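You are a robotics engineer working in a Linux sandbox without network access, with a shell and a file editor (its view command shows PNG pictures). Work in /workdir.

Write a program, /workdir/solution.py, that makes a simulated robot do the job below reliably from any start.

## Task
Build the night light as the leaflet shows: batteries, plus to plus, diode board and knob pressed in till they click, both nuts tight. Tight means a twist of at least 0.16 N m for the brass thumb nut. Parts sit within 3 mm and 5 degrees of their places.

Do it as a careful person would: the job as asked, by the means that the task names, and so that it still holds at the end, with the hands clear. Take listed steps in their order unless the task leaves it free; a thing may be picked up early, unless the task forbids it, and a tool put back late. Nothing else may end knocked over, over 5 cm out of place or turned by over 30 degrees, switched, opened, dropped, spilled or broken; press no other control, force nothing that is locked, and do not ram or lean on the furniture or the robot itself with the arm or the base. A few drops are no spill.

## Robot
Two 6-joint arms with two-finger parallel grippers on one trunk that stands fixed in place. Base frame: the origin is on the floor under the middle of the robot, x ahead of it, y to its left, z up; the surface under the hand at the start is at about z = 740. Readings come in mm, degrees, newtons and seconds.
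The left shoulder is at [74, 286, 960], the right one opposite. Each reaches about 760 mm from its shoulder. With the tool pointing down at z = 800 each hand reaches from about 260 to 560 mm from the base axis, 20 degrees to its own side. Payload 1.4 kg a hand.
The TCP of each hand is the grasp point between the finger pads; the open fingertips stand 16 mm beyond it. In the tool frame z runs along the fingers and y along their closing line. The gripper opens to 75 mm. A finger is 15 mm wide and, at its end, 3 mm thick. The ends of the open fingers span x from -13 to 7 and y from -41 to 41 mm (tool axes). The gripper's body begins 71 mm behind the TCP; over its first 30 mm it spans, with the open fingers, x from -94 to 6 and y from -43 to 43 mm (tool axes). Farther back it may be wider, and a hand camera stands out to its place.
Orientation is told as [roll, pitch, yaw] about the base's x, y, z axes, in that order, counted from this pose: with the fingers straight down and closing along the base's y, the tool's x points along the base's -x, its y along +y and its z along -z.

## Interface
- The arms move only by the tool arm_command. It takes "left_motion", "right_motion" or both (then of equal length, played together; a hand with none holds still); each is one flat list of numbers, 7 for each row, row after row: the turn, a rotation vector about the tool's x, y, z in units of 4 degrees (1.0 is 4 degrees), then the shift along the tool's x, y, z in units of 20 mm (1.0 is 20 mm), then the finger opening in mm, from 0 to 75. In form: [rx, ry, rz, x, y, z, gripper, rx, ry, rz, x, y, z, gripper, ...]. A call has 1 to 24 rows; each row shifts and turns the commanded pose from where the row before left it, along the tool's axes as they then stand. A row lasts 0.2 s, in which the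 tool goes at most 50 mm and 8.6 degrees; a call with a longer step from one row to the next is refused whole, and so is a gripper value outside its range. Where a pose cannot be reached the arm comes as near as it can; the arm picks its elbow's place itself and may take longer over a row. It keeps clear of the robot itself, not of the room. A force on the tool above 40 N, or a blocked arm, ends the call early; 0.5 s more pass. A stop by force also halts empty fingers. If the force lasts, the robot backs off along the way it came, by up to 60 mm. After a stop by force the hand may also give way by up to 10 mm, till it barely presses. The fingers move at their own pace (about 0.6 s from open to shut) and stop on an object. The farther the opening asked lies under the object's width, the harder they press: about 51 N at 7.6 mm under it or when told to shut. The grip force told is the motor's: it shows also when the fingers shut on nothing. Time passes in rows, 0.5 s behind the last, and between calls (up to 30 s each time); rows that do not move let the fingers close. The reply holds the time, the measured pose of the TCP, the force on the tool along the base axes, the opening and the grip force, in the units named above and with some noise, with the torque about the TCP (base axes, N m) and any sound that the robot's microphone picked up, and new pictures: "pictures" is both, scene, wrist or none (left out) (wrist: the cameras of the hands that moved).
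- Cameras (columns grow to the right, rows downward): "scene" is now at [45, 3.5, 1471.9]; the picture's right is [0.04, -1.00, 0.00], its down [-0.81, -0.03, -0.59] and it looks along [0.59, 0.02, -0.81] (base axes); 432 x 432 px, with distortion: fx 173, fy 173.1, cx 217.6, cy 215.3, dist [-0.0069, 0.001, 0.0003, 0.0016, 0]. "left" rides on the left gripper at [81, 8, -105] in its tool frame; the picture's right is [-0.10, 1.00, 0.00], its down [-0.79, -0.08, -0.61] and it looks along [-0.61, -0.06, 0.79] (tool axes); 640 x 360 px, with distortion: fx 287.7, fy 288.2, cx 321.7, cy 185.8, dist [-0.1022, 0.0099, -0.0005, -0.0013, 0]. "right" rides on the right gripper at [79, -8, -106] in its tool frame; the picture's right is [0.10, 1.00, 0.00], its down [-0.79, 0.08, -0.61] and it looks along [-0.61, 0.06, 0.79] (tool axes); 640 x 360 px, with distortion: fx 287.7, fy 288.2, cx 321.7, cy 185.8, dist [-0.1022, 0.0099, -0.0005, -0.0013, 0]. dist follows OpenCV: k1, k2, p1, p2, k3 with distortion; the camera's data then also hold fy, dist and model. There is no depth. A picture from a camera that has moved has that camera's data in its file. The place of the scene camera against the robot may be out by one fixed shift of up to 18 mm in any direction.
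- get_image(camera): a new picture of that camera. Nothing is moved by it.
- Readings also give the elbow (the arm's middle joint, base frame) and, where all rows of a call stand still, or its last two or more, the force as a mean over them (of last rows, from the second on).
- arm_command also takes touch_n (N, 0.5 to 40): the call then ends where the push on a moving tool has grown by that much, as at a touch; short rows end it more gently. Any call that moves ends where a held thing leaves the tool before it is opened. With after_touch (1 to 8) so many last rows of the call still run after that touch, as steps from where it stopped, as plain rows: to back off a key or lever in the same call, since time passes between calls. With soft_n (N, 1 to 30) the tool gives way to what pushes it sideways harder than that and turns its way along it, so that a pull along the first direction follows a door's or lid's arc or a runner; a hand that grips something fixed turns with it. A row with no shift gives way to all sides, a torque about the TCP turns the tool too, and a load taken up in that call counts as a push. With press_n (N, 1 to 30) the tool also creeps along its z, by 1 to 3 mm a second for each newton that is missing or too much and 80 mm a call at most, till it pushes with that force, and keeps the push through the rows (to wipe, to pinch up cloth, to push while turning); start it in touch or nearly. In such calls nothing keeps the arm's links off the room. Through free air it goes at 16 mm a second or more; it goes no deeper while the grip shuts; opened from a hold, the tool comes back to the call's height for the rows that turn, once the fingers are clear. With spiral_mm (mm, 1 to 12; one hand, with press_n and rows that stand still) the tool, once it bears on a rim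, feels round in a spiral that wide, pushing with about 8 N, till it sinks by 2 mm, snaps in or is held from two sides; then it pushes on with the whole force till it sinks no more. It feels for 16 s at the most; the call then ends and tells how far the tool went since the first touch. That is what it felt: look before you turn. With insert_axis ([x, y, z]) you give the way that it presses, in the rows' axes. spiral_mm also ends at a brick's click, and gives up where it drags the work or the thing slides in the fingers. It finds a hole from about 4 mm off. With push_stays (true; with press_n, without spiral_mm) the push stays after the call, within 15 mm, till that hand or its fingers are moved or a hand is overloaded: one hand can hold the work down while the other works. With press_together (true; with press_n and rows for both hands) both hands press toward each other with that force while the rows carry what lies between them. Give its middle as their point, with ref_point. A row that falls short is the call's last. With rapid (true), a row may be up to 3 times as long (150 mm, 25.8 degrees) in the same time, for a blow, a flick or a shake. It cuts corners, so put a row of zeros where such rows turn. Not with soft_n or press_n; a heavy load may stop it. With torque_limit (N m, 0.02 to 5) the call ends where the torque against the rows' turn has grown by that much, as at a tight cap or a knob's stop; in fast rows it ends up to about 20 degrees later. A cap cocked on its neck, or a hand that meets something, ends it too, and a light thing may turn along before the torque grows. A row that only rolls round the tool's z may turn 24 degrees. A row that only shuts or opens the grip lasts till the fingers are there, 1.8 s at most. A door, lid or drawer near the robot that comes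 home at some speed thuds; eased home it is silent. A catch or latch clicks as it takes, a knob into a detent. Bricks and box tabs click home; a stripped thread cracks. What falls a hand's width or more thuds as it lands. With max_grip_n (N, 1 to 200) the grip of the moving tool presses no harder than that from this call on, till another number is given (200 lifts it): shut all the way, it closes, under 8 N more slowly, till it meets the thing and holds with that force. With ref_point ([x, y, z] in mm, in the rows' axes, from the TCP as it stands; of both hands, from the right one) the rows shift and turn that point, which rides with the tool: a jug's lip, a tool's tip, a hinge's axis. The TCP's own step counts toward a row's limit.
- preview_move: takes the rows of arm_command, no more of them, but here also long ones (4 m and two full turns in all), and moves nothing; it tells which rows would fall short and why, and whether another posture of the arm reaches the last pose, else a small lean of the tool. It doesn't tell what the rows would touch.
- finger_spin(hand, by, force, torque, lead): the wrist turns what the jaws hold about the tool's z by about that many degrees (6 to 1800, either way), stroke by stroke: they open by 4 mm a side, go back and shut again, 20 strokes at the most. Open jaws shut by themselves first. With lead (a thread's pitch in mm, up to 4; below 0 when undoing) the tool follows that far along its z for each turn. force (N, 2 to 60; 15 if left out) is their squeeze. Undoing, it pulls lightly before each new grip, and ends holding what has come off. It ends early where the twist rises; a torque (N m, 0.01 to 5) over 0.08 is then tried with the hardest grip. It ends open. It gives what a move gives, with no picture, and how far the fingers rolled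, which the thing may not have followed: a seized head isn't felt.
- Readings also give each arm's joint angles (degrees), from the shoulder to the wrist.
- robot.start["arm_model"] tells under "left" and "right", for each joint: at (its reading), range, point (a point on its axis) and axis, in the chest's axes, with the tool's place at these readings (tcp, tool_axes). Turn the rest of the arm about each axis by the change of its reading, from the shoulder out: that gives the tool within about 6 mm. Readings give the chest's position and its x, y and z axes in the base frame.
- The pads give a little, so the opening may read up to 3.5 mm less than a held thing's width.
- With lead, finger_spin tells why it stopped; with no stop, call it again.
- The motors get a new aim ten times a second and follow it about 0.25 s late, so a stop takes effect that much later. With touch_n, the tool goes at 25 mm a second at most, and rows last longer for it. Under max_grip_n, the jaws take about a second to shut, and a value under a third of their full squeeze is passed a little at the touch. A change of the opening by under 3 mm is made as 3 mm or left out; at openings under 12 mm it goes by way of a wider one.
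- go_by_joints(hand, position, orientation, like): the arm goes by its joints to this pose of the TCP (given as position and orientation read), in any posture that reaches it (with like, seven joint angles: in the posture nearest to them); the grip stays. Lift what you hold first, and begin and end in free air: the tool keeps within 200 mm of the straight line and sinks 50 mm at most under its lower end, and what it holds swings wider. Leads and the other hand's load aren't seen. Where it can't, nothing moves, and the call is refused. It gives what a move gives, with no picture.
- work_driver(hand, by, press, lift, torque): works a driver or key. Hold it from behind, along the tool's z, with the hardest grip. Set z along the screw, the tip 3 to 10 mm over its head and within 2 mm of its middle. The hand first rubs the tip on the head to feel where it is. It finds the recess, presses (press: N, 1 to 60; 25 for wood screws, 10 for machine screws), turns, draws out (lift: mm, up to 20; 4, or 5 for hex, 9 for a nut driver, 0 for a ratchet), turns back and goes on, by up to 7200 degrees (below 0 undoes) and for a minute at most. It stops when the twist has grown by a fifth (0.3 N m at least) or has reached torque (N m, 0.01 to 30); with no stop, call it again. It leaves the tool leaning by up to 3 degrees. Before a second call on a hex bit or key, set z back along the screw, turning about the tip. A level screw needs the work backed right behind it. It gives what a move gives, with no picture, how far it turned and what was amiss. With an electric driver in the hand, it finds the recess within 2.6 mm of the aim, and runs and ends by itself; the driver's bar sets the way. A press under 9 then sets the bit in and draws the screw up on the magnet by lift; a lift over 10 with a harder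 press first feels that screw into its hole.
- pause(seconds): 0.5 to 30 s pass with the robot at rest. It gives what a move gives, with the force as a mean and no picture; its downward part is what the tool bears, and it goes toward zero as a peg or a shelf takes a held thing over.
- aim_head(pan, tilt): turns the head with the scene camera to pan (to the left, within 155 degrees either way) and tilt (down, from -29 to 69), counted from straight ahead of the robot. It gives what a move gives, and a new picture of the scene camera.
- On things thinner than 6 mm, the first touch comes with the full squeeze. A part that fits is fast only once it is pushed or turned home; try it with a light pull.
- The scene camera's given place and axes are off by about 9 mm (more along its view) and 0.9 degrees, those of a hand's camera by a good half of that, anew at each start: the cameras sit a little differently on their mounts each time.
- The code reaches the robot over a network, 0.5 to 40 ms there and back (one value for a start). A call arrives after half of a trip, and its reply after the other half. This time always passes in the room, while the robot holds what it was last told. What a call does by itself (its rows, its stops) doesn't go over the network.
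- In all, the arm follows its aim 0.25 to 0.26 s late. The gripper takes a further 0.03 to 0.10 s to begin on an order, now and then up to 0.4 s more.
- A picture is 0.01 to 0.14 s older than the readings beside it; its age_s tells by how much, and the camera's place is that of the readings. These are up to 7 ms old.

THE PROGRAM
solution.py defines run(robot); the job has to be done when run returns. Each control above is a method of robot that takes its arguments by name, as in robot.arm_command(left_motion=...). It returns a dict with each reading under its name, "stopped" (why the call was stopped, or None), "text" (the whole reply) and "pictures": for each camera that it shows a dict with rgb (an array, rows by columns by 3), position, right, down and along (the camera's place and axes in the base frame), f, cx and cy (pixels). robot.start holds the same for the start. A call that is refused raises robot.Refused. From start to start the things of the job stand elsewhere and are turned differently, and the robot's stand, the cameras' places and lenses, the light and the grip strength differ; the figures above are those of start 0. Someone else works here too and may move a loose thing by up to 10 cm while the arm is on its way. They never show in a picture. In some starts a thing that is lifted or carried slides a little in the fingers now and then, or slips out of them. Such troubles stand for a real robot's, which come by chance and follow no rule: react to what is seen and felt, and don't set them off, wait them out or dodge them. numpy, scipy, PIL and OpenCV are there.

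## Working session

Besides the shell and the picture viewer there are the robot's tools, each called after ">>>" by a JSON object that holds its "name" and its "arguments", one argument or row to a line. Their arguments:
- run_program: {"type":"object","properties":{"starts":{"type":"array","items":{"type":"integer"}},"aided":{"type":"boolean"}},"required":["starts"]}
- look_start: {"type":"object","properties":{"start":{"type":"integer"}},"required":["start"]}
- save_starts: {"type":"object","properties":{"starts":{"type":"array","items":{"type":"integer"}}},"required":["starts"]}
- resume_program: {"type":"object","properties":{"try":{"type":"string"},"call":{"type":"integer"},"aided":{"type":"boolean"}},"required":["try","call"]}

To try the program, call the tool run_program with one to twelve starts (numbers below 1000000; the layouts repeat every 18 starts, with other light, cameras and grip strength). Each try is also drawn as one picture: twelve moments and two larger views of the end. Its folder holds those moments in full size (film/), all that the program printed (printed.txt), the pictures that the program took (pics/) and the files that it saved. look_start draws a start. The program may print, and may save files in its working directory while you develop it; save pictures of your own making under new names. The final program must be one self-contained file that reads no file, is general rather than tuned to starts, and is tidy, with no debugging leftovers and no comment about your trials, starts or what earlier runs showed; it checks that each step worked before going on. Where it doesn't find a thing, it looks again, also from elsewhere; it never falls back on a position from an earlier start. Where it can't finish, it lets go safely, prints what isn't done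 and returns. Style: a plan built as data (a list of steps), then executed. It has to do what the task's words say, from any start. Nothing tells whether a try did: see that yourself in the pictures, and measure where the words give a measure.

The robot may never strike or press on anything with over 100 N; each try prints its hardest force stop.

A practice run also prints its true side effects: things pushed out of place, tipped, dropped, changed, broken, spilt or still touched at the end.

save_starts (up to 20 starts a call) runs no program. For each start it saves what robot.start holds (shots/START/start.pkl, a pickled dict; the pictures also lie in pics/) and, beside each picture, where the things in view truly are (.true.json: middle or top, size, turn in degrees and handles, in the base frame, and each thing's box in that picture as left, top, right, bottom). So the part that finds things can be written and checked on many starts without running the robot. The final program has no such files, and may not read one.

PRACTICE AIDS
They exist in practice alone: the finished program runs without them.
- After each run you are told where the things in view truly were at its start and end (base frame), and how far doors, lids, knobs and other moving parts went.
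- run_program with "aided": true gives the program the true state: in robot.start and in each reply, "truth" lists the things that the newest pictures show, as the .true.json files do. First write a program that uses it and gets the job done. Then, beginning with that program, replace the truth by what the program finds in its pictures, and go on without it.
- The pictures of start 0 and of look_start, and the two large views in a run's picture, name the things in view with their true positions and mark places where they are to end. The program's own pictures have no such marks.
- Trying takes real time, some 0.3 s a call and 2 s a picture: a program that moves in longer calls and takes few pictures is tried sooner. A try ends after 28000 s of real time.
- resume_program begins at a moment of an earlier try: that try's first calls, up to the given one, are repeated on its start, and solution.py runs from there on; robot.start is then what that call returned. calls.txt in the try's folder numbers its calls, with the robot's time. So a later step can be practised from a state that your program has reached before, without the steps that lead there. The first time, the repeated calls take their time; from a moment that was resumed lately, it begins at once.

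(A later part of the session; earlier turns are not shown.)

```bash
cd /workdir; cat src/m6_planner.py
```

```text
# ---------------------------------------------------------------- planning

TIP = np.array([1.5, 0.0, 16.3])
RELAY_COST = 7.0
# How far the pane board is drawn when a pane stands beyond the reach of an upright hand.
DRAW = np.array([-38.0, 0.0, 0.0])
# Elbow angles under which the arm seats nothing, and under which its small steps become jerky.
STEADY_ELBOW, SURE_ELBOW = 33.0, 56.0
# How far each finger may stand off a part on the way in, and what a narrow gap costs.
GAPS = np.array([(8, 0), (5, 1), (3.2, 3)])


def wall_kind(front, corners):
    """The space in which the leaflet may stand: behind a front line, except round the corners of things."""
    steps = [(corners[abs(corners[:, 1] - y) < 130, 0].max(initial=front), (y - 50, y + 50)) for y in range(-700, 701, 100)]
    return Kind("leaflet", [], [box((x + back, 1100), ys, (0, top)) for x, ys in steps for back, top in ((25, 60), (60, 400))])


def hand_spheres(opening):
    """Centres and radii of spheres that cover the hand, in the tool's frame."""
    spheres = []
    for z, back, thick in ((14.8, -3, 3), (9, -8, 4.2), (1, -15, 5.5), (-10, -25, 7.5), (-22, -36, 11), (-36, -50, 17)):
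        radius = thick / 2
        for x in np.linspace(7 - radius, back + radius * 0.4, int((7 - back) / (thick + 1)) + 2):
            spheres += [(x, way * (opening / 2 + radius), z, radius) for way in (1, -1)]
    wide = max(50, opening / 2 + 28) - 17
    spheres += [(x, y, -66, 19) for x in (-82, -58, -34, -10) for y in np.linspace(-wide, wide, 5)]
    spheres += [(x, y, z, 8) for x in (-90, -1) for y in np.linspace(-42, 42, 7) for z in (-58, -76)]
    spheres += [(-44, 0, z, 32) for z in (-100, -130)] + [(-44, 0, -180, 52), (80, 0, -107, 28), (30, 0, -118, 14)]
    return np.array(spheres)


def load_spheres(solids, in_tool, pitch=12):
    """Spheres that cover the boxes of a held part, in the tool's frame."""
    spheres = []
    for low, high in solids:
        radius = min(high - low) / 2
        ticks = [np.linspace(a + radius, b - radius, int((b - a - 2 * radius) / pitch + 0.99) + 1) for a, b in zip(low, high)]
        spheres += [(*moved(in_tool, p), radius) for p in itertools.product(*ticks)]
    return np.array(spheres)


def clearance(tools, spheres, things, table=True):
    """For each tool pose, the least gap between the spheres and the things or the table."""
    tools = np.reshape(tools, (-1, 4, 4))
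    centres = spheres[:, :3] @ tools[:, :3, :3].transpose(0, 2, 1) + tools[:, None, :3, 3]
    gaps = centres[..., 2] - TABLE_Z if table else np.full(centres.shape[:2], 99.0)
    for thing in things:
        if thing.known:
            local = moved(inverse(thing.pose), centres)
            solids = thing.kind.solids
            near = np.maximum(thing.kind.low - local, local - thing.kind.high).max(-1) < spheres[:, 3] + 30
            outside = np.maximum(solids[:, 0] - local[near][:, None], local[near][:, None] - solids[:, 1])
            gap = np.linalg.norm(np.maximum(outside, 0), axis=-1) + np.minimum(outside.max(-1), 0)
            gaps[near] = np.minimum(gaps[near], gap.min(-1, initial=99))
    return np.minimum((gaps - spheres[:, 3]).min(1), 30)


def between(start, goal, step=1.0):
    """Joint angles from one posture to another, about 30 mm or 7 degrees times step apart."""
    count = int((abs(goal - start) / (3.5, 4, 5, 6, 7, 7.5)).max() / step) + 1
    return np.linspace(start, goal, count + 1)[1:]


def raised(sign, joints, height, back=0):
    """A posture with the tool so much higher and farther back; it is drawn back more and tipped outward if need be."""
    tool = chain(sign, joints)[0]
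    outward = unit((tool[:3, 3] - shoulder(sign)) * (1, 1, 0))
    for effort in range(12):
        T = shifted(tool, (0, 0, height) - outward * (back + 8 * effort))
        T[:3, :3] = pose(turn=np.cross(outward, (0, 0, 2.5 * effort)))[:3, :3] @ T[:3, :3]
        q = joints_for(sign, T)
        if joint_room(q) > 4:
            return q
    return joints


def lifts(sign, joints):
    """Postures over a posture, each with about its distance: raised, drawn back, or swung up about the shoulder."""
    ways = ((30, 0), (70, 0), (120, 0), (180, 0), (120, 70), (160, 130))
    swung = [(9 * angle, joints - angle * SHOULDER) for angle in (7, 13, 20)]
    return ([(0, joints)] + [(sum(way), raised(sign, joints, *way)) for way in ways]
            + [(height, q) for height, q in swung if q[1] > JOINT_LOW[1]])


def route(arm, goal, things):
    """A path of true joint angles to the goal that keeps the hand and its load clear."""
    spheres = hand_spheres(max(arm.opening, arm.grip))
    if arm.load:
        spheres = np.r_[spheres, load_spheres(arm.load.kind.solids, arm.load.local)]
        things = [thing for thing in things if arm.load not in (thing, thing.holder)]
    start = arm.joints
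    ends = arm.chain(np.array([start, goal]))[0]
    end_gaps = clearance(ends, spheres, things)

    def spare(a, b):
        """By how much a leg exceeds the gap wanted, which grows with the distance from both ends."""
        path = between(a, b, 0.5)
        tools = arm.chain(path)[0]
        wanted = np.minimum(end_gaps - 2 + 0.2 * np.linalg.norm(tools[:, None, :3, 3] - ends[:, :3, 3], axis=2), 25).min(1)
        gaps, stand = clearance(tools, spheres, things), stand_gap(arm.sign, path - arm.bias(arm.motors), 8)
        return min((gaps - wanted).min(), 7 * (gaps - np.minimum(wanted, 0)).min(), 5 * stand.min())
    ups, downs = ([(height, q, spare(end, q)) for height, q in lifts(arm.sign, end)] for end in (start, goal))
    best, corners = -15, None
    for (_, a, leaving), (_, b, arriving) in sorted(itertools.product(ups, downs), key=lambda pair: pair[0][0] + pair[1][0]):
        if best < min(leaving, arriving, 0) and (least := min(leaving, arriving, spare(a, b))) > best:
            best, corners = least, [start, a, b, goal]
    if not corners:
        raise Trouble(f"there is no free way for the {arm.side} arm")
    legs = [(a, b) for a, b in itertools.pairwise(corners) if abs(a - b).max() > 0.01] or [(start, goal)]
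    return np.concatenate([between(a, b, 0.8 if arm.load else 1.0) for a, b in legs])


class Grasp:
    """A pose of the tool in a part's frame, with the part's width between the pads.

    The part is drawn out upward, or along the fingers if slanted. Only exact grasps serve to seat it.
    """

    def __init__(self, tip, yaw, tilt, width, cost=0.0, lean=0.0, exact=True, slanted=False):
        lifted = np.add(tip, (0, 0, 5.4 * abs(np.sin(tilt * RAD))))
        self.square = at(*lifted, yaw) @ DOWN @ ry(tilt) @ pose(-TIP)
        self.tool = at(*lifted, yaw) @ rx(lean) @ DOWN @ ry(tilt) @ pose(-TIP)
        self.away = -self.tool[:3, 2] if slanted else UP
        self.width, self.exact, self.lean = width, exact, lean
        self.cost = cost + abs(tilt) / 12 + (tilt / 30) ** 2 + abs(lean) / 2

    def bearing(self, point):
        """The angle from the fingers' direction at which the hand's camera sees a point of the part."""
        x, _, z = moved(inverse(self.tool), point) - (80, 0, -105)
        return np.arctan2(-x, z) / RAD


@functools.cache
def grasps_for(kind, fine=False):
    """The ways in which a kind of part may be taken; for round parts in tight corners there are finer steps."""
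    sides, tilts = (0, 180), (0, -10, 10, -20, 20, -30, 30, -40, 40)
    if kind in STAGES:
        return [Grasp((x, 0, SLATE_TOP + 1), yaw, tilt, 58, abs(x) / 10) for x in (0, -15, 15) for yaw in sides for tilt in tilts]
    if kind in LAYERS:
        grasps = [Grasp((x, 0, 2), yaw, tilt, 58, abs(x) / 40)
                  for x in (0, -40, 40, -55, 55, -70, 70, -85, 85, -100, 100) for yaw in sides for tilt in tilts]
        for grasp in grasps:
            bearing = min((grasp.bearing((x, 0, LAYER)) for x in (-POST_X, POST_X)), key=lambda angle: abs(angle - 28))
            grasp.exact = 9 < bearing < 51 and abs(grasp.tool[0, 3]) < 95
            grasp.cost += 2.5 * (bearing > 35)
            if kind is TOP:
                # The plate hides the base, but for the end that the camera sees beyond it.
                grasp.cost += 0.4 * max(11 - min(grasp.bearing((x, 0, -45)) for x in (-125, 125)), 0)
        grasps += [Grasp((x, 0, 2), yaw, tilt, 58, 2 + abs(x) / 20, lean, exact=False)
                   for x in (0, -50, 50) for yaw in sides for tilt in tilts[:5] for lean in (-9, 9)]
        if kind is not TOP:
            grasps += [Grasp((x, y, 2), yaw, tilt, 25, 4 + abs(y) / 10, exact=False, slanted=True)
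                       for x in (-104.5, 104.5) for y in (0, -12, 12) for yaw in (-90, 90) for tilt in tilts + (-50, 50)]
        return grasps
    if kind is DIODE:
        return [Grasp((x, 0, 2.5), yaw, tilt, 42, abs(x) / 10, exact=abs(x) < 20)
                for x in (0, -12, 12, -35, 35) for yaw in sides for tilt in tilts]
    if kind is BATTERY:
        return ([Grasp((x, 0, -3.5), yaw, tilt, 14, abs(x) / 20 + (abs(x) == 15), exact=abs(x) < 18)
                 for x in (0, -13, 13, -15, 15, -20, 20) for yaw in sides for tilt in tilts]
                + [Grasp((0, 0, -4), yaw, tilt, 50, 1, exact=False) for yaw in (-90, 90) for tilt in tilts])
    if kind in (NUT, KNOB):
        width, steepest = (23.5, 0) if kind is NUT else (20, 20)
        ways = (range(0, 360, 6), range(-42, 43, 3), (0, -9, 9, -18, 18)) if fine else (range(0, 360, 15), tilts, (0,))
        return [Grasp((0, 0, 2.5 + abs(lean) / 4), yaw, tilt, width, 0, lean, abs(tilt) <= steepest and not lean, abs(tilt) > 15)
                for yaw, tilt, lean in itertools.product(*ways)]
    grasps = [Grasp((x, 0, 0.72 * kind.high[2] - 3), yaw, tilt, 4, abs(x) / 10) for x in (0, -8, 8) for yaw in sides for tilt in tilts]
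    for grasp in grasps:
        grasp.cost += 0.5 * max(10 - min(grasp.bearing((x, 0, 18)) for x in (-46, 46)), 0)
    return grasps + [Grasp((0, 0, kind.high[2] - 15), yaw, tilt, 4, lean=lean, exact=False)
                     for yaw in sides for tilt in tilts[:5] for lean in (-5, 5, -9, 9, -13, 13, -18, 18)]


def approach(grasps, distance, placing=False):
    """For each grasp, the tool's pose in the part's frame at a distance along its way in."""
    tools = np.array([grasp.square if placing else grasp.tool for grasp in grasps])
    return shifted(tools, distance * np.array([grasp.away for grasp in grasps]))


def reach_costs(arm, poses, grasps, placing, lift=28, seating=False):
    """For each pose of a part and each grasp, the cost of being near the arm's limits; infinite beyond them."""
    low, high = (np.reshape(poses, (-1, 1, 4, 4)) @ approach(grasps, distance, placing) for distance in (0, lift))
    room = np.minimum(arm.room(low, 50, STEADY_ELBOW) if seating else arm.room(low, 20 if placing else 10), arm.room(high))
    stretch = (0.35 if seating else 0.15) * np.maximum(SURE_ELBOW - arm.joints_for(low)[..., 2], 0)
    return np.where(room > 3, 0.3 * np.maximum(14 - room, 0) + stretch, np.inf)


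def nut_tool(place, yaws, height=0.0):
    """Tool poses that hold a nut at a height over its place, for places and yaws of any leading shape."""
    return place @ hinge((0, 0, height + 4.5), 2, np.asarray(yaws, float)) @ DOWN @ pose(-TIP)


def sweeps(arm, places, things=()):
    """For each place of a nut, the yaw from which the arm can turn it on, and by how many degrees."""
    yaws = np.arange(0, 360, 10)
    tools = nut_tool(places[:, None], yaws)
    free = arm.room(tools, 25, STEADY_ELBOW - 3) > 8
    if things:
        free &= clearance(tools, hand_spheres(44), things).reshape(free.shape) > 3
    run, runs = np.zeros(len(places)), []
    for column in np.tile(free, 2).T:
        run = (run + 1) * column
        runs.append(run)
    return np.argmax(runs, 0) * 10.0, np.clip(np.max(runs, 0) - 1, 0, 22) * 10


def finger_room(part_pose, grasps, placing, gap, things, distances):
    """For each grasp, how far the hand stays from things at some distances along its way in, with a gap at each pad."""
    tools = part_pose @ np.stack([approach(grasps, distance, placing) for distance in distances], 1)
    openings, spare = np.minimum([grasp.width + 2 * gap for grasp in grasps], 75), np.zeros(len(grasps))
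    for opening in set(openings):
        spare[openings == opening] = clearance(tools[openings == opening], hand_spheres(opening), things).reshape(-1, len(distances)).min(1)
    return spare


def crowding(part_pose, grasps, placing, gap, things):
    """For each grasp, the cost of the open hand being near things on its way in; infinite if it hits them."""
    spare = finger_room(part_pose, grasps, placing, gap, things, (2.5, 14, 28))
    return np.where(spare < -3, np.inf, np.maximum(3 - spare, 0) + 6 * np.maximum(0.5 - spare, 0))


class Move:
    """One carry: who takes a part how, how wide the fingers open for it, and where it goes."""

    def __init__(self, arm, grasp, gap, goal, cost, final=True):
        self.arm, self.grasp, self.gap, self.goal, self.cost, self.final = arm, grasp, gap, goal, cost, final

    def likeness(self, grasp):
        """A cost for taking the part in much the same way again."""
        return 4.0 * np.exp(-(to_twist(inverse(self.grasp.tool) @ grasp.tool) ** 2).sum() / 25 ** 2)


class Planner:
    """Finds the carry that takes a part to one of its goals, or to a spot from which it can get there."""

    def __init__(self, arms, part, things, failures=()):
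        self.arms, self.part = arms, part
        self.others = [thing for thing in things if thing is not part]
        self.around, self.failures = things if part.kind in STAGES else self.others, failures
        self.rate(grasps_for(part.kind))
        if part.kind.spins == 2 and self.taking.min() > 6:
            self.rate(grasps_for(part.kind, fine=True))
            self.rate(grasps_for(part.kind) + [self.grasps[g] for g in self.taking.min(0).argsort()[:40]])

    def rate(self, grasps):
        """Works out the costs by arm and grasp of taking the part, and how wide the fingers open for each grasp."""
        part, self.grasps = self.part, grasps
        self.own, self.gaps = np.array([grasp.cost for grasp in grasps]), np.zeros(len(grasps))
        self.taking = np.array([reach_costs(arm, part.pose, grasps, False)[0] for arm in self.arms]) + self.own
        usable = np.flatnonzero(np.isfinite(self.taking).any(0))
        for chunk in np.array_split(usable, len(usable) // 500 + 1) if len(usable) else []:
            some = [grasps[g] for g in chunk]
            costs = [crowding(part.pose, some, False, gap, self.around) + extra for gap, extra in GAPS]
            shutting = np.clip(0.8 - finger_room(part.pose, some, False, 1, self.around, (0,)), 0, 1.5)
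            self.taking[:, chunk] += np.min(costs, 0) + 6 * shutting
            self.gaps[chunk] = GAPS[np.argmin(costs, 0), 0]
        for failure in self.failures:
            self.taking[self.arms.index(failure.arm), usable] += [failure.likeness(grasps[g]) for g in usable]

    def reach(self, poses, lift=28, exact=False):
        """Costs by arm, pose and grasp of holding the part there."""
        usable = np.flatnonzero([grasp.exact or not exact for grasp in self.grasps])
        costs = np.full((len(self.arms), len(poses), len(self.grasps)), np.inf)
        for arm, table in zip(self.arms, costs):
            table[:, usable] = reach_costs(arm, poses, [self.grasps[g] for g in usable], True, lift, exact)
        return costs

    def estimate(self, goals, lift=28):
        """For each goal, roughly the cost of getting the part there, be it in one carry or in two."""
        costs = self.reach(goals, lift, True) + self.turning(goals)
        later = min(self.taking.min(), 30)
        if self.part.kind in PANES:
            later = np.array([reach_costs(arm, shifted(self.part.pose, DRAW), self.grasps, False)[0] for arm in self.arms])
        return (costs + np.minimum(self.taking, self.own + RELAY_COST + later)[:, None]).min((0, 2))

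    def turning(self, goals):
        """Costs by arm and goal of the strokes that a nut needs there."""
        if self.part.kind is not NUT:
            return 0
        spans = np.array([sweeps(arm, goals)[1] for arm in self.arms])[..., None]
        return np.where(spans >= 90, 1200 / np.maximum(spans, 1) - 5, np.inf)

    def placing(self, goals, lift):
        """Costs by arm, goal and grasp, with the clearance at the goals."""
        costs = self.reach(goals, lift, True) + self.turning(goals)
        for n, goal in enumerate(goals):
            usable = np.flatnonzero(np.isfinite(costs[:, n]).any(0))
            if len(usable):
                costs[:, n, usable] += crowding(goal, [self.grasps[g] for g in usable], True, 2, self.others)
        return costs

    def move(self, costs, goals, final):
        a, n, g = np.unravel_index(costs.argmin(), costs.shape)
        return Move(self.arms[a], self.grasps[g], self.gaps[g], goals[n], costs[a, n, g], final)

    def plan(self, goals, lift, spots):
        """Spots is called for the poses in which the part could be laid down on the way."""
        placing = self.placing(goals, lift)
        best = self.move(self.taking[:, None] + placing, goals, True)
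        if self.part.kind in PANES:
            if not np.isfinite(best.cost):
                best = self.move(self.taking[:, None], shifted(self.part.pose, DRAW)[None], False)
        elif best.cost > RELAY_COST:
            spots = spots()
            reach = self.reach(spots)
            first = self.taking[:, None] + reach
            second = np.minimum((reach + self.own + placing.min(1)[:, None]).min((0, 2)), 60)
            rest = second + np.linalg.norm(spots[:, :3, 3] - (self.part.position + goals[0][:3, 3]) / 2, axis=1) / 200 + RELAY_COST
            for n in (first.min((0, 2)) + rest).argsort()[:200]:
                if not first[:, n].min() + rest[n] < best.cost:
                    break
                costs, cheapest = np.full_like(first[:, :1], np.inf), first[:, n].min(0).argsort()[:8]
                costs[:, 0, cheapest] = first[:, n, cheapest] + crowding(spots[n], [self.grasps[g] for g in cheapest], True, 5, self.others)
                best = min(best, self.move(costs + rest[n], spots[n:n + 1], False), key=lambda move: move.cost)
        if not np.isfinite(best.cost):
            raise Trouble(f"no arm can take the {self.part.name} to its place")
        return best
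```

```bash
cd /workdir; cat src/m5_arm.py; cat src/z_debug.py; cat tools/build.sh; cat tools/sm.sh; cat tools/n.sh
```

```text
# -------------------------------------------------------------------- arms

class Arm(ArmModel):
    """Drives one arm in joint space, making up for its calibration errors and its friction."""

    def __init__(self, robot, belief, side):
        super().__init__(belief, side, robot.start, robot.start["pictures"][side])
        self.robot, self.reply = robot, robot.start
        self.command, self.grip, self.load, self.taken = self.motors.copy(), 75.0, None, None
        self.droop = np.array([0.0, -0.3, 0.25, -0.2, 0.0, 0.0])
        self.friction = np.array([0.35, 1.3, 0.9, 1.1, 1.15, 0.95])
        self.kick = np.array([self.friction * 1.5] * 2)
        self.heard, self.parked, self.grasp, self.way_out = "", False, None, UP

    @property
    def force(self):
        return np.array(self.reply[self.side + "_ft_force"])

    def anchor(self):
        """Sets the robot's commanded pose anew, since it creeps off the sum of the rows. For free air only."""
        with contextlib.suppress(self.robot.Refused):
            self.reply = self.robot.go_by_joints(hand=self.side, like=list(self.reply[self.side + "_joint angles"]),
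                                                 **pose_reading(chain(self.sign, self.command)[0]))
            self.take_reading(self.reply)
            if self.reply["stopped"]:
                self.command = self.motors.copy()

    def motors_for(self, joints):
        return joints - self.bias(joints - self.errors[self.OFFSET])

    def room(self, T, sink=10.0, elbow=0.0):
        """Degrees left to a joint limit, the stand or a least elbow angle, at tool poses of any leading shape."""
        motors = self.joints_for(T) - self.bias(self.motors)
        return np.fmin(joint_room(motors), np.fmin(stand_gap(self.sign, motors, sink) / 2, motors[..., 2] - elbow))

    def links(self, joints):
        """Points along the arm from its elbow to its fingers, for true joint angles."""
        tool, points, _ = self.chain(joints)
        return np.concatenate([np.linspace(a, b, 6) for a, b in itertools.pairwise([*points[2:5], tool[:3, 3]])])

    def play(self, commands, grip=None, picture=False, **options):
        """Sends joint commands as rows; one row each, unless the step is too long for one."""
        self.grip = self.grip if grip is None else float(np.clip(grip, 0, 75))
        rows, last, longest = [], self.command, 3 if options.get("rapid") else 1
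        for command in np.clip(commands, JOINT_LOW - (5, 8, 12, 1.7, 5, 1.7), JOINT_HIGH + (5, 4, 5, 1.7, 5, 1.7)):
            for count in itertools.count(1):
                poses = chain(self.sign, np.linspace(last, command, count + 1))[0]
                steps = np.array([to_twist(inverse(a) @ b) for a, b in zip(poses, poses[1:])])
                if (np.linalg.norm(steps.reshape(-1, 2, 3), axis=2) < np.array([48, 8.4]) * longest).all():
                    break
            rows += [[*(step[3:] / 4), *(step[:3] / 20), self.grip] for step in steps]
            last = command
        for first in range(0, len(rows), 24):
            motion = [float(v) for row in rows[first:first + 24] for v in row]
            shot = "wrist" if picture and first + 24 >= len(rows) else "none"
            self.reply = self.robot.arm_command(**{self.side + "_motion": motion}, pictures=shot, **options)
            self.heard += self.reply["text"]
            if self.reply["stopped"] or "out of reach" in self.reply["text"]:
                self.take_reading(self.reply)
                self.command = last = self.motors.copy()
                if self.reply["stopped"] or abs(np.array(rows)[:, :6]).max() > 1e-3:
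                    raise Trouble(f"the {self.side} arm has stopped short: {self.reply['stopped'] or 'out of reach'}")
        self.command = last
        self.take_reading(self.reply, self.command - self.droop)

    def follow(self, path, extra=0, learn=True, **options):
        """Follows true joint angles, leading each joint by its friction. Extra is added to the commands."""
        targets = np.array([self.motors_for(q) for q in path])
        commands, last, way = [], self.motors - self.BACKLASH * self.lag, np.zeros(6)
        run = np.zeros(6)
        for target in targets:
            step = target - last
            moving = abs(step) > 0.06
            run = np.where(moving, np.where(step * way > 0, run, 0) + abs(step), run)
            way, last = np.where(moving, np.sign(step), way), np.where(moving, target, last)
            held = np.where(way == 0, self.motors, target + self.BACKLASH * way)
            commands.append(held + self.droop + self.friction * way)
        if self.load and self.load.kind in STAGES:
            extra = np.array([self.bearing(q, self.chain(q)[0][:3, 3], (0, 0, BASE_WEIGHT)) for q in path])
        commands = np.array(commands) + extra
        # With a nearly straight elbow the arm takes longer to come to rest.
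        rests = 5 if min(self.motors[2], *targets[-3:, 2]) < 45 else 1
        self.play([*commands, *[commands[-1]] * rests], **options)
        if learn:
            miss = np.where(run > 0.4, np.clip(held - self.motors, -0.8, 0.8), 0)
            self.droop += 0.5 * miss
            self.friction += 0.15 * miss * way

    def reaching(self, T):
        """True joint angles for tool poses that have to be within reach."""
        joints = self.joints_for(T)
        if joint_room(joints - self.bias(self.motors)).min() < -1.5:
            raise Trouble(f"the {self.side} arm does not reach that far")
        return joints

    def straight(self, goal, step=10.0):
        """True joint angles along a straight line of the tool."""
        start = self.pose
        twist = to_twist(inverse(start) @ goal)
        count = int(max(np.linalg.norm(twist[:3]), np.linalg.norm(twist[3:]) * 4) / step) + 1
        return self.reaching(np.array([start @ from_twist(twist * (k + 1) / count) for k in range(count)]))

    def glide(self, goal, step=10.0, **options):
        self.follow(self.straight(goal, step), **options)

    def back_out(self):
        """Draws the hand out of whatever it is in."""
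        goals = [shifted(self.pose, self.way_out * distance) for distance in (50, 30, 15)]
        goals, self.way_out = [goal for goal in goals if self.room(goal) > 0], UP
        if self.pose[2, 3] < TABLE_Z + 170:
            self.follow(self.straight(goals[0], 7) if goals else [self.joints - 3 * SHOULDER], learn=False)

    def resting(self):
        """The command under which the joints stay where they are without any strain."""
        return self.motors + self.droop

    def nudge(self, change, **options):
        """Moves joints by fractions of a degree with one short pulse, and learns how hard that has to be."""
        way = np.sign(change) * (abs(change) > 0.035)
        size, index = np.minimum(abs(change), 0.6), ((way > 0).astype(int), np.arange(6))
        rest, before = self.resting(), self.motors
        self.play([rest + way * (self.kick[index] + 1.8 * size), rest], rapid=True, **options)
        self.kick[index] += abs(way) * 1.3 * np.clip(size - way * (self.motors - before), -0.3, 0.25)
        self.kick = np.clip(self.kick, 0.7 * self.friction, 2.6 * self.friction)

    def correction(self, points, targets, joints):
        """The change of some joints that takes points of the tool to targets, and the miss that would be left."""
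        _, origins, axes = self.chain(self.joints)
        J = RAD * np.cross(axes, points[:, None] - origins).transpose(0, 2, 1) * np.isin(np.arange(6), joints)
        rise = float(1 in joints)
        A = np.r_[J[:, :2].reshape(-1, 6), rise * J[:, 2].mean(0)[None]]
        wanted = np.r_[(targets - points)[:, :2].ravel(), rise * (targets - points)[:, 2].mean()]
        change = np.linalg.solve(A.T @ A + np.diag([1e-3, 1e-3, 1e-3, 0.02, 0.02, 0.05]), A.T @ wanted)
        return change, np.linalg.norm(J[:, :2, 3:] @ change[3:], axis=1).max()

    def set_grip(self, opening, **options):
        self.play([self.command] * 2, grip=opening, **options)

    def shut(self, force):
        """Shuts the fingers with at most so much force, and waits for them."""
        self.play([self.resting()] * 2, grip=0, max_grip_n=force)
        for _ in range(4):
            before = self.opening
            self.set_grip(0)
            if abs(before - self.opening) < 0.5 and self.reply[self.side + "_grip_force"] > min(force / 2, 20):
                break

    def holds(self):
        """Whether the shut fingers stand as far apart as the last grasp should leave them."""
        return abs(self.opening - self.grasp.width + 1) < min(3 + abs(self.grasp.lean) / 5, self.opening + 1)

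    def bearing(self, joints, point, force):
        """What to add to the joint commands for the tool to press with a force at a point."""
        _, origins, axes = self.chain(joints)
        return (axes * np.cross(point - origins, force)).sum(1) / 1000 / STIFFNESS


# ---- development only
import pickle as _pickle, traceback as _tb, re as _re, sys as _sys
np.set_printoptions(precision=2, suppress=True, linewidth=200)
CALLS = [0]
_notes = open('notes.txt', 'w')
def note(*a): print(*a, file=_notes, flush=True)
_FULL = {'base': 'night light base', 'white frame': 'white acrylic frame', 'top plate': 'slotted top plate', 'knob': 'dimmer knob', 'battery': 'blue battery', 'nut': 'brass thumb nut', 'orange pane': 'orange acrylic pane', 'green pane': 'green acrylic pane', 'blue pane': 'blue acrylic pane'}
def truth(b, a, part):
    if not b.robot.truth: return ''
    if not a.reply.get('pictures'): a.play([a.command], picture=True)
    T = b.robot.truth
    c = [t for t in T if t['name'] == _FULL.get(part.name, part.name)]; B = b.robot.true_base
    if not c or B is None: return ''
    t = min(c, key=lambda t: np.linalg.norm(np.array(t['centre']) - part.position))
    return f"TRUE {moved(inverse(at(*B['centre'][:2], 743, B['yaw'])), t['centre'])} yaw {wrapped(t['yaw'] - B['yaw'])} tilt {t['tilt']} base {B['centre']} {B['yaw']}"
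def sounds(a): return [l for l in a.reply['text'].split('\n') if not _re.match(r'(left|right|time|chest|head)', l)]
SNAPS = {}
def snapshot(b, left):
    who = [None, *b.arms, *b.things]; ix = lambda x: [i for i, w in enumerate(who) if w is x][0]
    arms = [{k: (ix(v) if k == 'load' else v and dict(vars(v)) if k == 'grasp' else {a: c for a, c in v.items() if a != 'pictures'} if k == 'reply' else v) for k, v in vars(a).items() if k not in ('robot', 'belief')} for a in b.arms]
    SNAPS[b.robot.n] = _pickle.dumps(dict(P=b.belief.P, arms=arms, left=left, table=b.table, fitted=[ix(t) for t in b.fitted], homes={ix(t): T for t, T in getattr(b, 'homes', {}).items()},
        stage=STAGES.index(b.base.kind), things=[(ix(t.holder), t.local, t.known) for t in b.things]))
def restore(robot, start, blob):
    S = _pickle.loads(blob); own, robot.start = robot.start, start; b = Bench(robot); robot.start = own; who = [None, *b.arms, *b.things]
    b.belief.P[:] = S['P']; b.table = S['table']; b.fitted = {who[i] for i in S['fitted']}; b.homes = {who[i]: T for i, T in S['homes'].items()}; b.base.kind = STAGES[S['stage']]
    for a, d in zip(b.arms, S['arms']):
        vars(a).update(d); a.load = who[d['load']]
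        if d['grasp']: a.grasp = Grasp.__new__(Grasp); vars(a.grasp).update(d['grasp'])
    for t, (h, T, k) in zip(b.things, S['things']): t.holder, t.local, t.known = who[h], T, k
    for t in b.all_of(*PANES):
        if t.holder is None and t.known: t.put(t.pose, IN_SLOT, b.board)
    if b.table: b.measure_table()
    return b, S['left']
def unpack(r): return dict(r, pictures={k: dict(p, rgb=cv2.imdecode(np.frombuffer(p['rgb'], np.uint8), 1)) for k, p in r['pictures'].items()})
class Recorder:
    def __init__(s, robot):
        s._r, s.start, s.Refused, s.log, s.truth, s.n, s.first, s.true_base = robot, robot.start, robot.Refused, [], [], 0, 0, None
        s._note('start', {}, robot.start)
    def _note(s, name, kw, r):
        c = {k: v for k, v in r.items() if k != 'pictures'}
        c['pictures'] = {k: dict(p, rgb=cv2.imencode('.png', p['rgb'], [cv2.IMWRITE_PNG_COMPRESSION, 1])[1].tobytes()) for k, p in (r.get('pictures') or {}).items()}
        s.log.append((name, kw, c)); s.n = CALLS[0] = len(s.log) - 1
        if r.get('truth'):
            s.truth = r['truth']; s.true_base = ([t for t in s.truth if t['name'] == 'night light base'] or [s.true_base])[0]
    def __getattr__(s, name):
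        def call(**kw):
            try: r = getattr(s._r, name)(**kw)
            except s.Refused as e:
                s.log.append((name, kw, str(e))); s.n += 1; raise
            s._note(name, kw, r)
            if r.get('time_s', 0) > CAP: raise RuntimeError('time cap')
            return r
        return call
import time as _time
_run = run
RESUME, START, CAP = None, [None], 1900
def resumed(rec):
    path, call, count = RESUME
    START[0], snaps = _pickle.load(open(path, 'rb'))
    bench, left = restore(rec, unpack(START[0]), snaps[call]); steps = list(PLAN)[-left:]
    while steps and count and execute(bench, steps): steps.pop(0); count -= 1
    snapshot(bench, len(steps))
    if count: withdraw(bench)
def run(robot):
    rec = Recorder(robot)
    try: resumed(rec) if RESUME else _run(rec)
    except Exception: note(_tb.format_exc()); print('EXC', _tb.format_exc()[-300:])
    finally: note('cpu', _time.process_time()); _pickle.dump(rec.log, open('log.pkl', 'wb')); _pickle.dump((START[0] or rec.log[0][2], SNAPS), open('snaps.pkl', 'wb'))
#!/bin/bash
# build.sh dev|final
cd /workdir
if [ "$1" = final ]; then cat src/m[1-9]*.py | grep -v '# dbg$' > solution.py; else cat src/m[1-9]*.py src/z_debug.py > solution.py; fi
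python3 -m py_compile solution.py && wc -l solution.py
#!/bin/bash
# sm.sh run : one line per step
for d in /workdir/runs/$1*; do echo "## $d"; python3 - $d/notes.txt <<'P'
import sys,re
cur=None
def out():
    if cur: print(cur['h'],'|',' '.join(cur['m']),'| lands',cur['l'],'strokes' if cur['s'] else '',cur['s'] or '','F' if cur['f'] else '',cur['f'] or '',cur['t'])
for l in open(sys.argv[1]):
    if l.startswith('=='): out(); m=re.match(r'== (\w+ ?\w*).* try (\d+) call (\d+) t (\d+)',l); cur=dict(h=f'{m[1]}#{m[2]} c{m[3]} t{m[4]}',m=[],l=0,s=0,f=0,t='')
    elif m:=re.match(r'  ([\w ]+): (left|right) cost ([\d.]+) final (\w)',l): cur['m'].append(('B:' if m[1]=='base' else '')+m[2][0]+str(round(float(m[3])))+('' if m[4]=='T' else '>'))
    elif 'landed' in l: cur['l']+=1
    elif 'stroke' in l: cur['s']+=1
    elif re.match(r"    \[\d+\w?\] .* False",l): cur['f']+=1
    elif l.startswith('TROUBLE') or l.startswith('Traceback') or 'Error' in l: cur['t']+=l.strip()[:110]
    elif l.startswith('cpu'): cur['t']+=' '+l[:8]
out()
P
done
#!/bin/bash
# n.sh run_start [from-pattern] [lines] : compact notes
f=$(ls -d /workdir/runs/$1*)/notes.txt
grep -v "^      try\|  station [a-z]" $f | sed 's/  */ /g; s/\[ /[/g; s/ \]/]/g' | awk -v p="${2:-.}" '$0~p{on=1} on' | head -${3:-60} | cut -c1-${4:-190}
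```

```bash
cd /workdir; tools/n.sh 037_start87 "== white frame try 0" 75 200
```

```text
== white frame try 0 call 232 t 380
 station 321 [398.29 0. 743. 0. 0. -60.] 42.1 50.7
 white frame: left cost 17.0 final False gap 8.0 tool [-104.5 6.85 19.57 -23.51 -23.51 -87.75] goal [494.29 175. 740. 0. 0. 0.]
 [235l] white frame True 1.00/332/1.6 slip 0 
 [236l] white frame True 1.00/286/1.5 slip 0 
 steer 3 miss 2.02 [0. 0. 0. -0.38 -0.34 0.]
 grasp err [-0.35 1.3 -0.03 0.27 -0.14 -0.25]
 [243l] white frame True 1.00/236/1.3 slip 0 
 in hand [0.56 -0.13 0.06 -0.31 0.66 0.25] 23.8 [6.8, 0.9, -1.8]
TROUBLE call 245: the left arm has stopped short: stopped in row 4 (left hand): the held thing left the tool; the commanded pose is now the measured one
== white frame try 1 call 245 t 405
 found white frame True [580.45 449.93 749.38 13.43 14.01 93.84] [1106. 7.]
 station 321 [398.29 0. 743. 0. 0. -60.] 43.9 52.4
 white frame: left cost 18.7 final False gap 8.0 tool [104.5 9.33 18.92 -31.3 -31.3 -85.99] goal [469.29 175. 740. 0. 0. 0.]
 [257l] white frame True 0.99/336/1.2 slip 0 
 [258l] white frame True 0.96/292/1.6 slip 0 
 steer 1 miss 0.68 [0. 0. 0. 0.11 0.16 0.]
 grasp err [-9.77 2.49 -5.23 -0.53 -1.48 0.08]
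TROUBLE call 262: the fingers do not get down to the white frame
== white frame try 2 call 262 t 438
 found white frame True [580.94 450.35 749.63 -13.72 12.85 -83.43] [1144. 8.]
 station 321 [398.29 0. 743. 0. 0. -60.] 42.5 51.1
 white frame: left cost 17.3 final False gap 8.0 tool [104.5 -6.85 19.57 23.51 -23.51 87.75] goal [494.29 175. 740. 0. -0. 180.]
 [273l] white frame True 0.99/331/1.0 slip 0 
 [274l] white frame True 0.99/282/1.3 slip 0 
 steer 0 miss 2.26 [0. 0. 0. -0.49 0.09 0.]
 grasp err [0.18 -0.14 -0.24 -0.07 -0.04 -0.47]
 [278l] white frame True 0.92/221/1.5 slip 0 
 in hand [0.77 -0.08 0.38 -0.09 0.37 0.37] 23.8 [5.7, 0.9, -0.7]
 [281l] white frame True 0.80/192/0.9 slip 0 
 [286l] white frame True 0.62/192/1.1 slip 0 
 white frame: left cost 1.4 final True gap 8.0 tool [53.5 0. 18.3 0. -0. 180.] goal [398.73 -0.27 767.7 -0. 0.01 120.42]
 [288l] white frame True 0.91/285/1.7 slip 1 
 [289l] white frame True 0.86/230/1.2 slip 1 
 steer 2 miss 0.98 [0. 0. 0. 0.08 0.29 0.]
 grasp err [0.88 -0.47 -1.44 -0.28 0.21 -0.12]
TROUBLE call 296: the fingers have not closed on the white frame
== white frame try 3 call 296 t 503
 [300l] hand True 0.98/108/2.4 slip 0 
 [302l] hand True 0.94/103/1.8 slip 0 
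 [319r] hand True 0.95/104/2.0 slip 0 
 [321r] hand True 0.85/94/1.4 slip 0 
 found base True [398.89 -0.69 743.01 0. 0. -59.55] [2660. 418.]
 found pane board True [453.2 -295.35 739.99 -0.04 -0. -90.04] [1677. 106.]
 found frame board True [465.47 365.94 739.99 0.03 0.03 -88.62] [1373. 69.]
 found top plate True [485.97 352.55 755.87 -0.11 -0.17 92.73] [2324. 131.]
 found white frame False [496.85 173.73 743.01 -0.04 15.04 179.35] [1433. 878.]
 found orange pane True [473.6 -229.39 745.79 0.1 -0.31 -90.06] [259. 24.]
 found green pane True [548.54 -357.54 746.07 -0.26 0.24 -90.21] [429. 35.]
 found blue pane True [548.86 -229.56 746.14 -0.19 -0.26 -90.08] [494. 69.]
 found nut True [441.28 -427.86 745.98 -0.11 -0. 0.01] [469. 70.]
 found nut True [614.03 -407.94 739.98 -0.04 -0.03 0.] [213. 9.]
 found knob True [400.17 -274.46 745.98 -0.09 -0.03 -0.01] [539. 0.]
 [338l] hand True 0.99/109/2.4 slip 0 
 [340l] hand True 0.94/103/1.4 slip 0 
 [357r] hand True 0.80/88/2.1 slip 0 
 [359r] hand True 0.85/93/1.5 slip 0 
 found white frame False [496.89 173.75 743.09 -0.03 15.02 179.35] [0. 0.]
 found white frame True [496.47 147.15 740.91 -0.04 -0.04 -0.22] [821. 356.]
 station 73 [398.95 -0.69 743.01 0. 0. -59.55] 26.8 35.8
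 white frame: left cost 1.4 final True gap 8.0 tool [-53.5 0. 18.3 0. 0. 0.] goal [398.95 -0.69 767.56 0. 0. -59.55]
 [384l] white frame True 0.89/273/1.4 slip 1 
 [385l] white frame True 0.84/220/1.2 slip 1 
 steer 1 miss 2.31 [0. 0. 0. -0.01 0.73 0.]
 grasp err [0.17 0.94 -1.16 -0.13 0.06 -0.13]
TROUBLE call 391: the fingers have not closed on the white frame
== white frame try 4 call 391 t 753
 found white frame True [508.78 123.1 741.13 0.05 0.6 -179.9] [802. 333.]
 station 63 [398.94 -0.71 743.01 0. 0. -59.55] 28.5 37.5
 white frame: left cost 3.1 final True gap 8.0 tool [83.5 0. 18.3 0. -0. 180.] goal [398.94 -0.71 767.56 0.01 -0. 120.45]
 [403l] white frame True 0.90/226/1.5 slip 1 
 [404l] white frame True 0.91/192/3.9 slip 0 
 steer 0 miss 1.76 [0. 0. 0. 0.34 0.29 0.]
 grasp err [-0.63 0.01 -0.19 0.08 -0.32 -0.62]
 [408l] white frame True 0.96/133/1.3 slip 0 
```

```bash
cd /workdir; tools/n.sh 037_start78 "== white frame try 0" 30 200; echo; tools/n.sh 037_start88 "== white frame try 0" 40 200
```

```text
== white frame try 0 call 200 t 370
 station 193 [364.42 0. 743. 0. 0. 90.] 60.4 69.1
 white frame: left cost 5.0 final True gap 8.0 tool [-44.17 0. 19.68 0. -20. 0.] goal [363.96 1.15 767.81 0. 0.01 -90.39]
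 [202l] white frame True 0.82/271/2.6 slip 0 
 [203l] white frame True 0.93/315/1.7 slip 0 
 steer 0 miss 2.18 [0. 0. 0. -0.41 -0.34 0.]
 grasp err [-0.67 1.47 -1.35 -0.25 -0.15 -0.05]
TROUBLE call 208: the fingers have not closed on the white frame
== white frame try 1 call 208 t 393
 found white frame True [608.16 394.51 748.66 11.39 16.79 110.37] [1144. 4.]
 station 193 [364.42 0. 743. 0. 0. 90.] 72.8 81.5
 white frame: left cost 18.2 final False gap 8.0 tool [104.5 9.33 18.92 -31.3 -31.3 -85.99] goal [399.01 318.18 755.98 0.01 -0.01 93.64]
 [220l] white frame True 0.99/347/2.7 slip 0 
 [221l] white frame True 0.99/316/2.1 slip 0 
 steer 1 miss 2.51 [0. 0. 0. 0.26 -0.7 0.]
 grasp err [0.27 0.56 -0.28 -0.02 0.09 -0.51]
 [226l] white frame True 0.96/254/0.6 slip 0 
 in hand [0.19 0.04 0.8 0.14 0.07 0.53] 23.8 [5.4, 2.3, -1.5]
 [228l] white frame True 0.90/237/0.9 slip 0 
 [233l] white frame True 0.97/318/1.1 slip 0 
 white frame: left cost 1.4 final True gap 8.0 tool [53.5 0. 18.3 0. -0. 180.] goal [363.91 1.21 767.88 0.01 -0. 89.63]
 [235l] white frame True 0.87/270/0.7 slip 1 
 [236l] white frame True 0.86/214/2.6 slip 0 
 steer 0 miss 1.73 [0. 0. 0. -0.09 -0.53 0.]
 grasp err [-0.17 -0.64 0.38 0.03 -0.05 -0.45]
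 [240l] white frame True 0.72/129/1.1 slip 0 
 in hand [-0.45 -0.19 -0.05 -0.53 -1.26 0.4] 56.9 [0.2, 0.1, -1.7]
 [242l] base True 0.92/272/1.5 slip 0 
 [242l] white frame True 0.99/185/1.8 slip 0 
 [244l] base True 0.92/220/1.5 slip 0 

== white frame try 0 call 197 t 332
 station 205 [368.32 50. 743. 0. 0. -90.] 62.0 71.0
 white frame: left cost 22.2 final False gap 8.0 tool [-104.5 21.33 18.92 -31.3 -31.3 -85.99] goal [514.32 125. 740. 0. 0. 120.]
 [199l] white frame True 0.99/336/2.5 slip 0 
 [201l] white frame True 0.98/300/1.9 slip 0 
 steer 1 miss 2.20 [0. 0. 0. 0.27 0.57 0.]
 grasp err [0.03 -1.43 0.21 0.27 -0.04 -0.01]
 [207l] white frame True 0.96/242/3.0 slip 0.25 
 in hand [1.31 -0.12 -0.19 -0.37 0.16 0.07] 23.8 [6.8, 0.9, -1.0]
 [209l] white frame True 0.68/172/1.7 slip 0 
 [214l] white frame False 0.37/115/4.0 slip 0 
 found white frame True [516.25 125.99 740.51 -0.19 -0.5 120.22] [893. 356.]
 white frame: left cost 1.4 final True gap 8.0 tool [53.5 0. 18.3 0. -0. 180.] goal [367.42 51.4 767.77 -0. 0. 90.3]
 [225l] white frame True 0.96/249/2.0 slip 1 
 [226l] white frame True 0.84/218/1.4 slip 1 
 steer 1 miss 1.80 [0. 0. 0. 0.12 0.54 0.]
 grasp err [-2.08 1.34 -1.89 -0.58 -0.18 0.17]
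TROUBLE call 232: the fingers have not closed on the white frame
== white frame try 1 call 232 t 414
 found white frame False [515.34 126.09 742.92 5.67 9.32 119.92] [728.65 399.]
 [244l] hand True 1.00/110/2.8 slip 0 
 [246l] hand True 0.95/105/1.8 slip 0 
 [263r] hand True 0.92/101/2.8 slip 0 
 [265r] hand True 0.85/93/1.8 slip 0 
 found white frame True [492.2 114.41 740.83 -0.38 -1.07 120.29] [1613. 375.]
 station 5 [368.32 25. 743. 0. 0. -90.] 47.3 55.3
 white frame: left cost 4.4 final True gap 8.0 tool [-38.65 -0. 19.25 15.69 -0. 179.32] goal [367.41 51.47 767.79 -0.01 0. 90.29]
 [282l] white frame True 0.75/150/2.3 slip 0 
 [283l] white frame True 0.85/181/1.2 slip 0 
 steer 0 miss 1.50 [0. 0. 0. 0.33 0.01 0.]
 grasp err [0.81 -0.74 -1.1 0. 0.29 -0.33]
 [287l] white frame True 0.98/190/0.7 slip 0 
 in hand [-0.4 0.13 1.43 0.53 -0.58 0.32] 56.9 [1.3, 0.8, -1.9]
 [289l] base True 0.93/333/1.0 slip 0 
 [289l] white frame True 0.92/180/1.4 slip 0 
 [291l] base True 0.91/237/1.6 slip 0 
 [291l] white frame True 0.92/180/1.1 slip 0 
 steer 5 miss 0.66 [0. 0.94 0. 0.12 0.02 0.04]
 [297l] base True 0.94/244/1.7 slip 0 
 [297l] white frame True 0.90/177/1.1 slip 0 
```

```bash
cd /workdir; cat tools/tr.py tools/ovl.py; python3 tools/tr.py 037_start87 white 280 300; python3 tools/tr.py 037_start87 white 380 395; python3 tools/tr.py 037_start88 white 205 235; python3 tools/tr.py 037_start78 white 198 212
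```

```text
# tr.py run name-part a b : truth of things over calls
from core import *
d=glob.glob('/workdir/runs/'+sys.argv[1]+'*')[0]; L=pickle.load(open(d+'/log.pkl','rb')); last=None
for i in range(int(sys.argv[3]),min(int(sys.argv[4])+1,len(L))):
    r=L[i][2]
    if isinstance(r,str) or not r.get('truth') or not r['pictures']: continue
    now=[(t['centre'],t.get('yaw'),t.get('tilt')) for t in r['truth'] if sys.argv[2] in t['name']]
    if now and now!=last: print(i,now); last=now
# ovl.py run cols scale crop|- call... : replays the run's own solution and draws the belief after the looks at these calls
from rs import *
run,cols,sc=sys.argv[1],int(sys.argv[2]),float(sys.argv[3]); crop=None if sys.argv[4]=='-' else [int(x) for x in sys.argv[4].split(',')]
calls=[int(a) for a in sys.argv[5:]]; ims={}
def hook(G):
    tr=G['View'].track
    def track(v,thing,*a,**k):
        r=tr(v,thing,*a,**k); n=v.source.robot.n
        if n in calls:
            o=overlay(v,[t for t in v.things if t.known],sc,crop); cv2.putText(o,str(n),(2,12),0,.45,(255,0,0),1); ims[n]=o
        return r
    G['View'].track=track
for n in sorted(calls)[::-1]:
    if n not in ims: from_snap(run,n,hook)
save('/workdir/view/a.png',grid([ims[n] for n in calls if n in ims],cols))
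281 [([488.0, 176.0, 762.0], 0.0, 1)]
286 [([496.0, 174.0, 745.0], 0.0, 0)]
300 [([496.0, 147.0, 745.0], 0.0, 0)]
380 [([496.0, 147.0, 745.0], 0.0, 0)]
395 [([508.0, 123.0, 745.0], 0.0, 0)]
207 [([629.0, 451.0, 773.0], 102.0, 17)]
209 [([509.0, 120.0, 760.0], 119.0, 1)]
214 [([517.0, 125.0, 745.0], 120.0, 0)]
200 [([587.0, 385.0, 758.0], -68.0, 4)]
212 [([608.0, 395.0, 753.0], -69.0, 18)]
```

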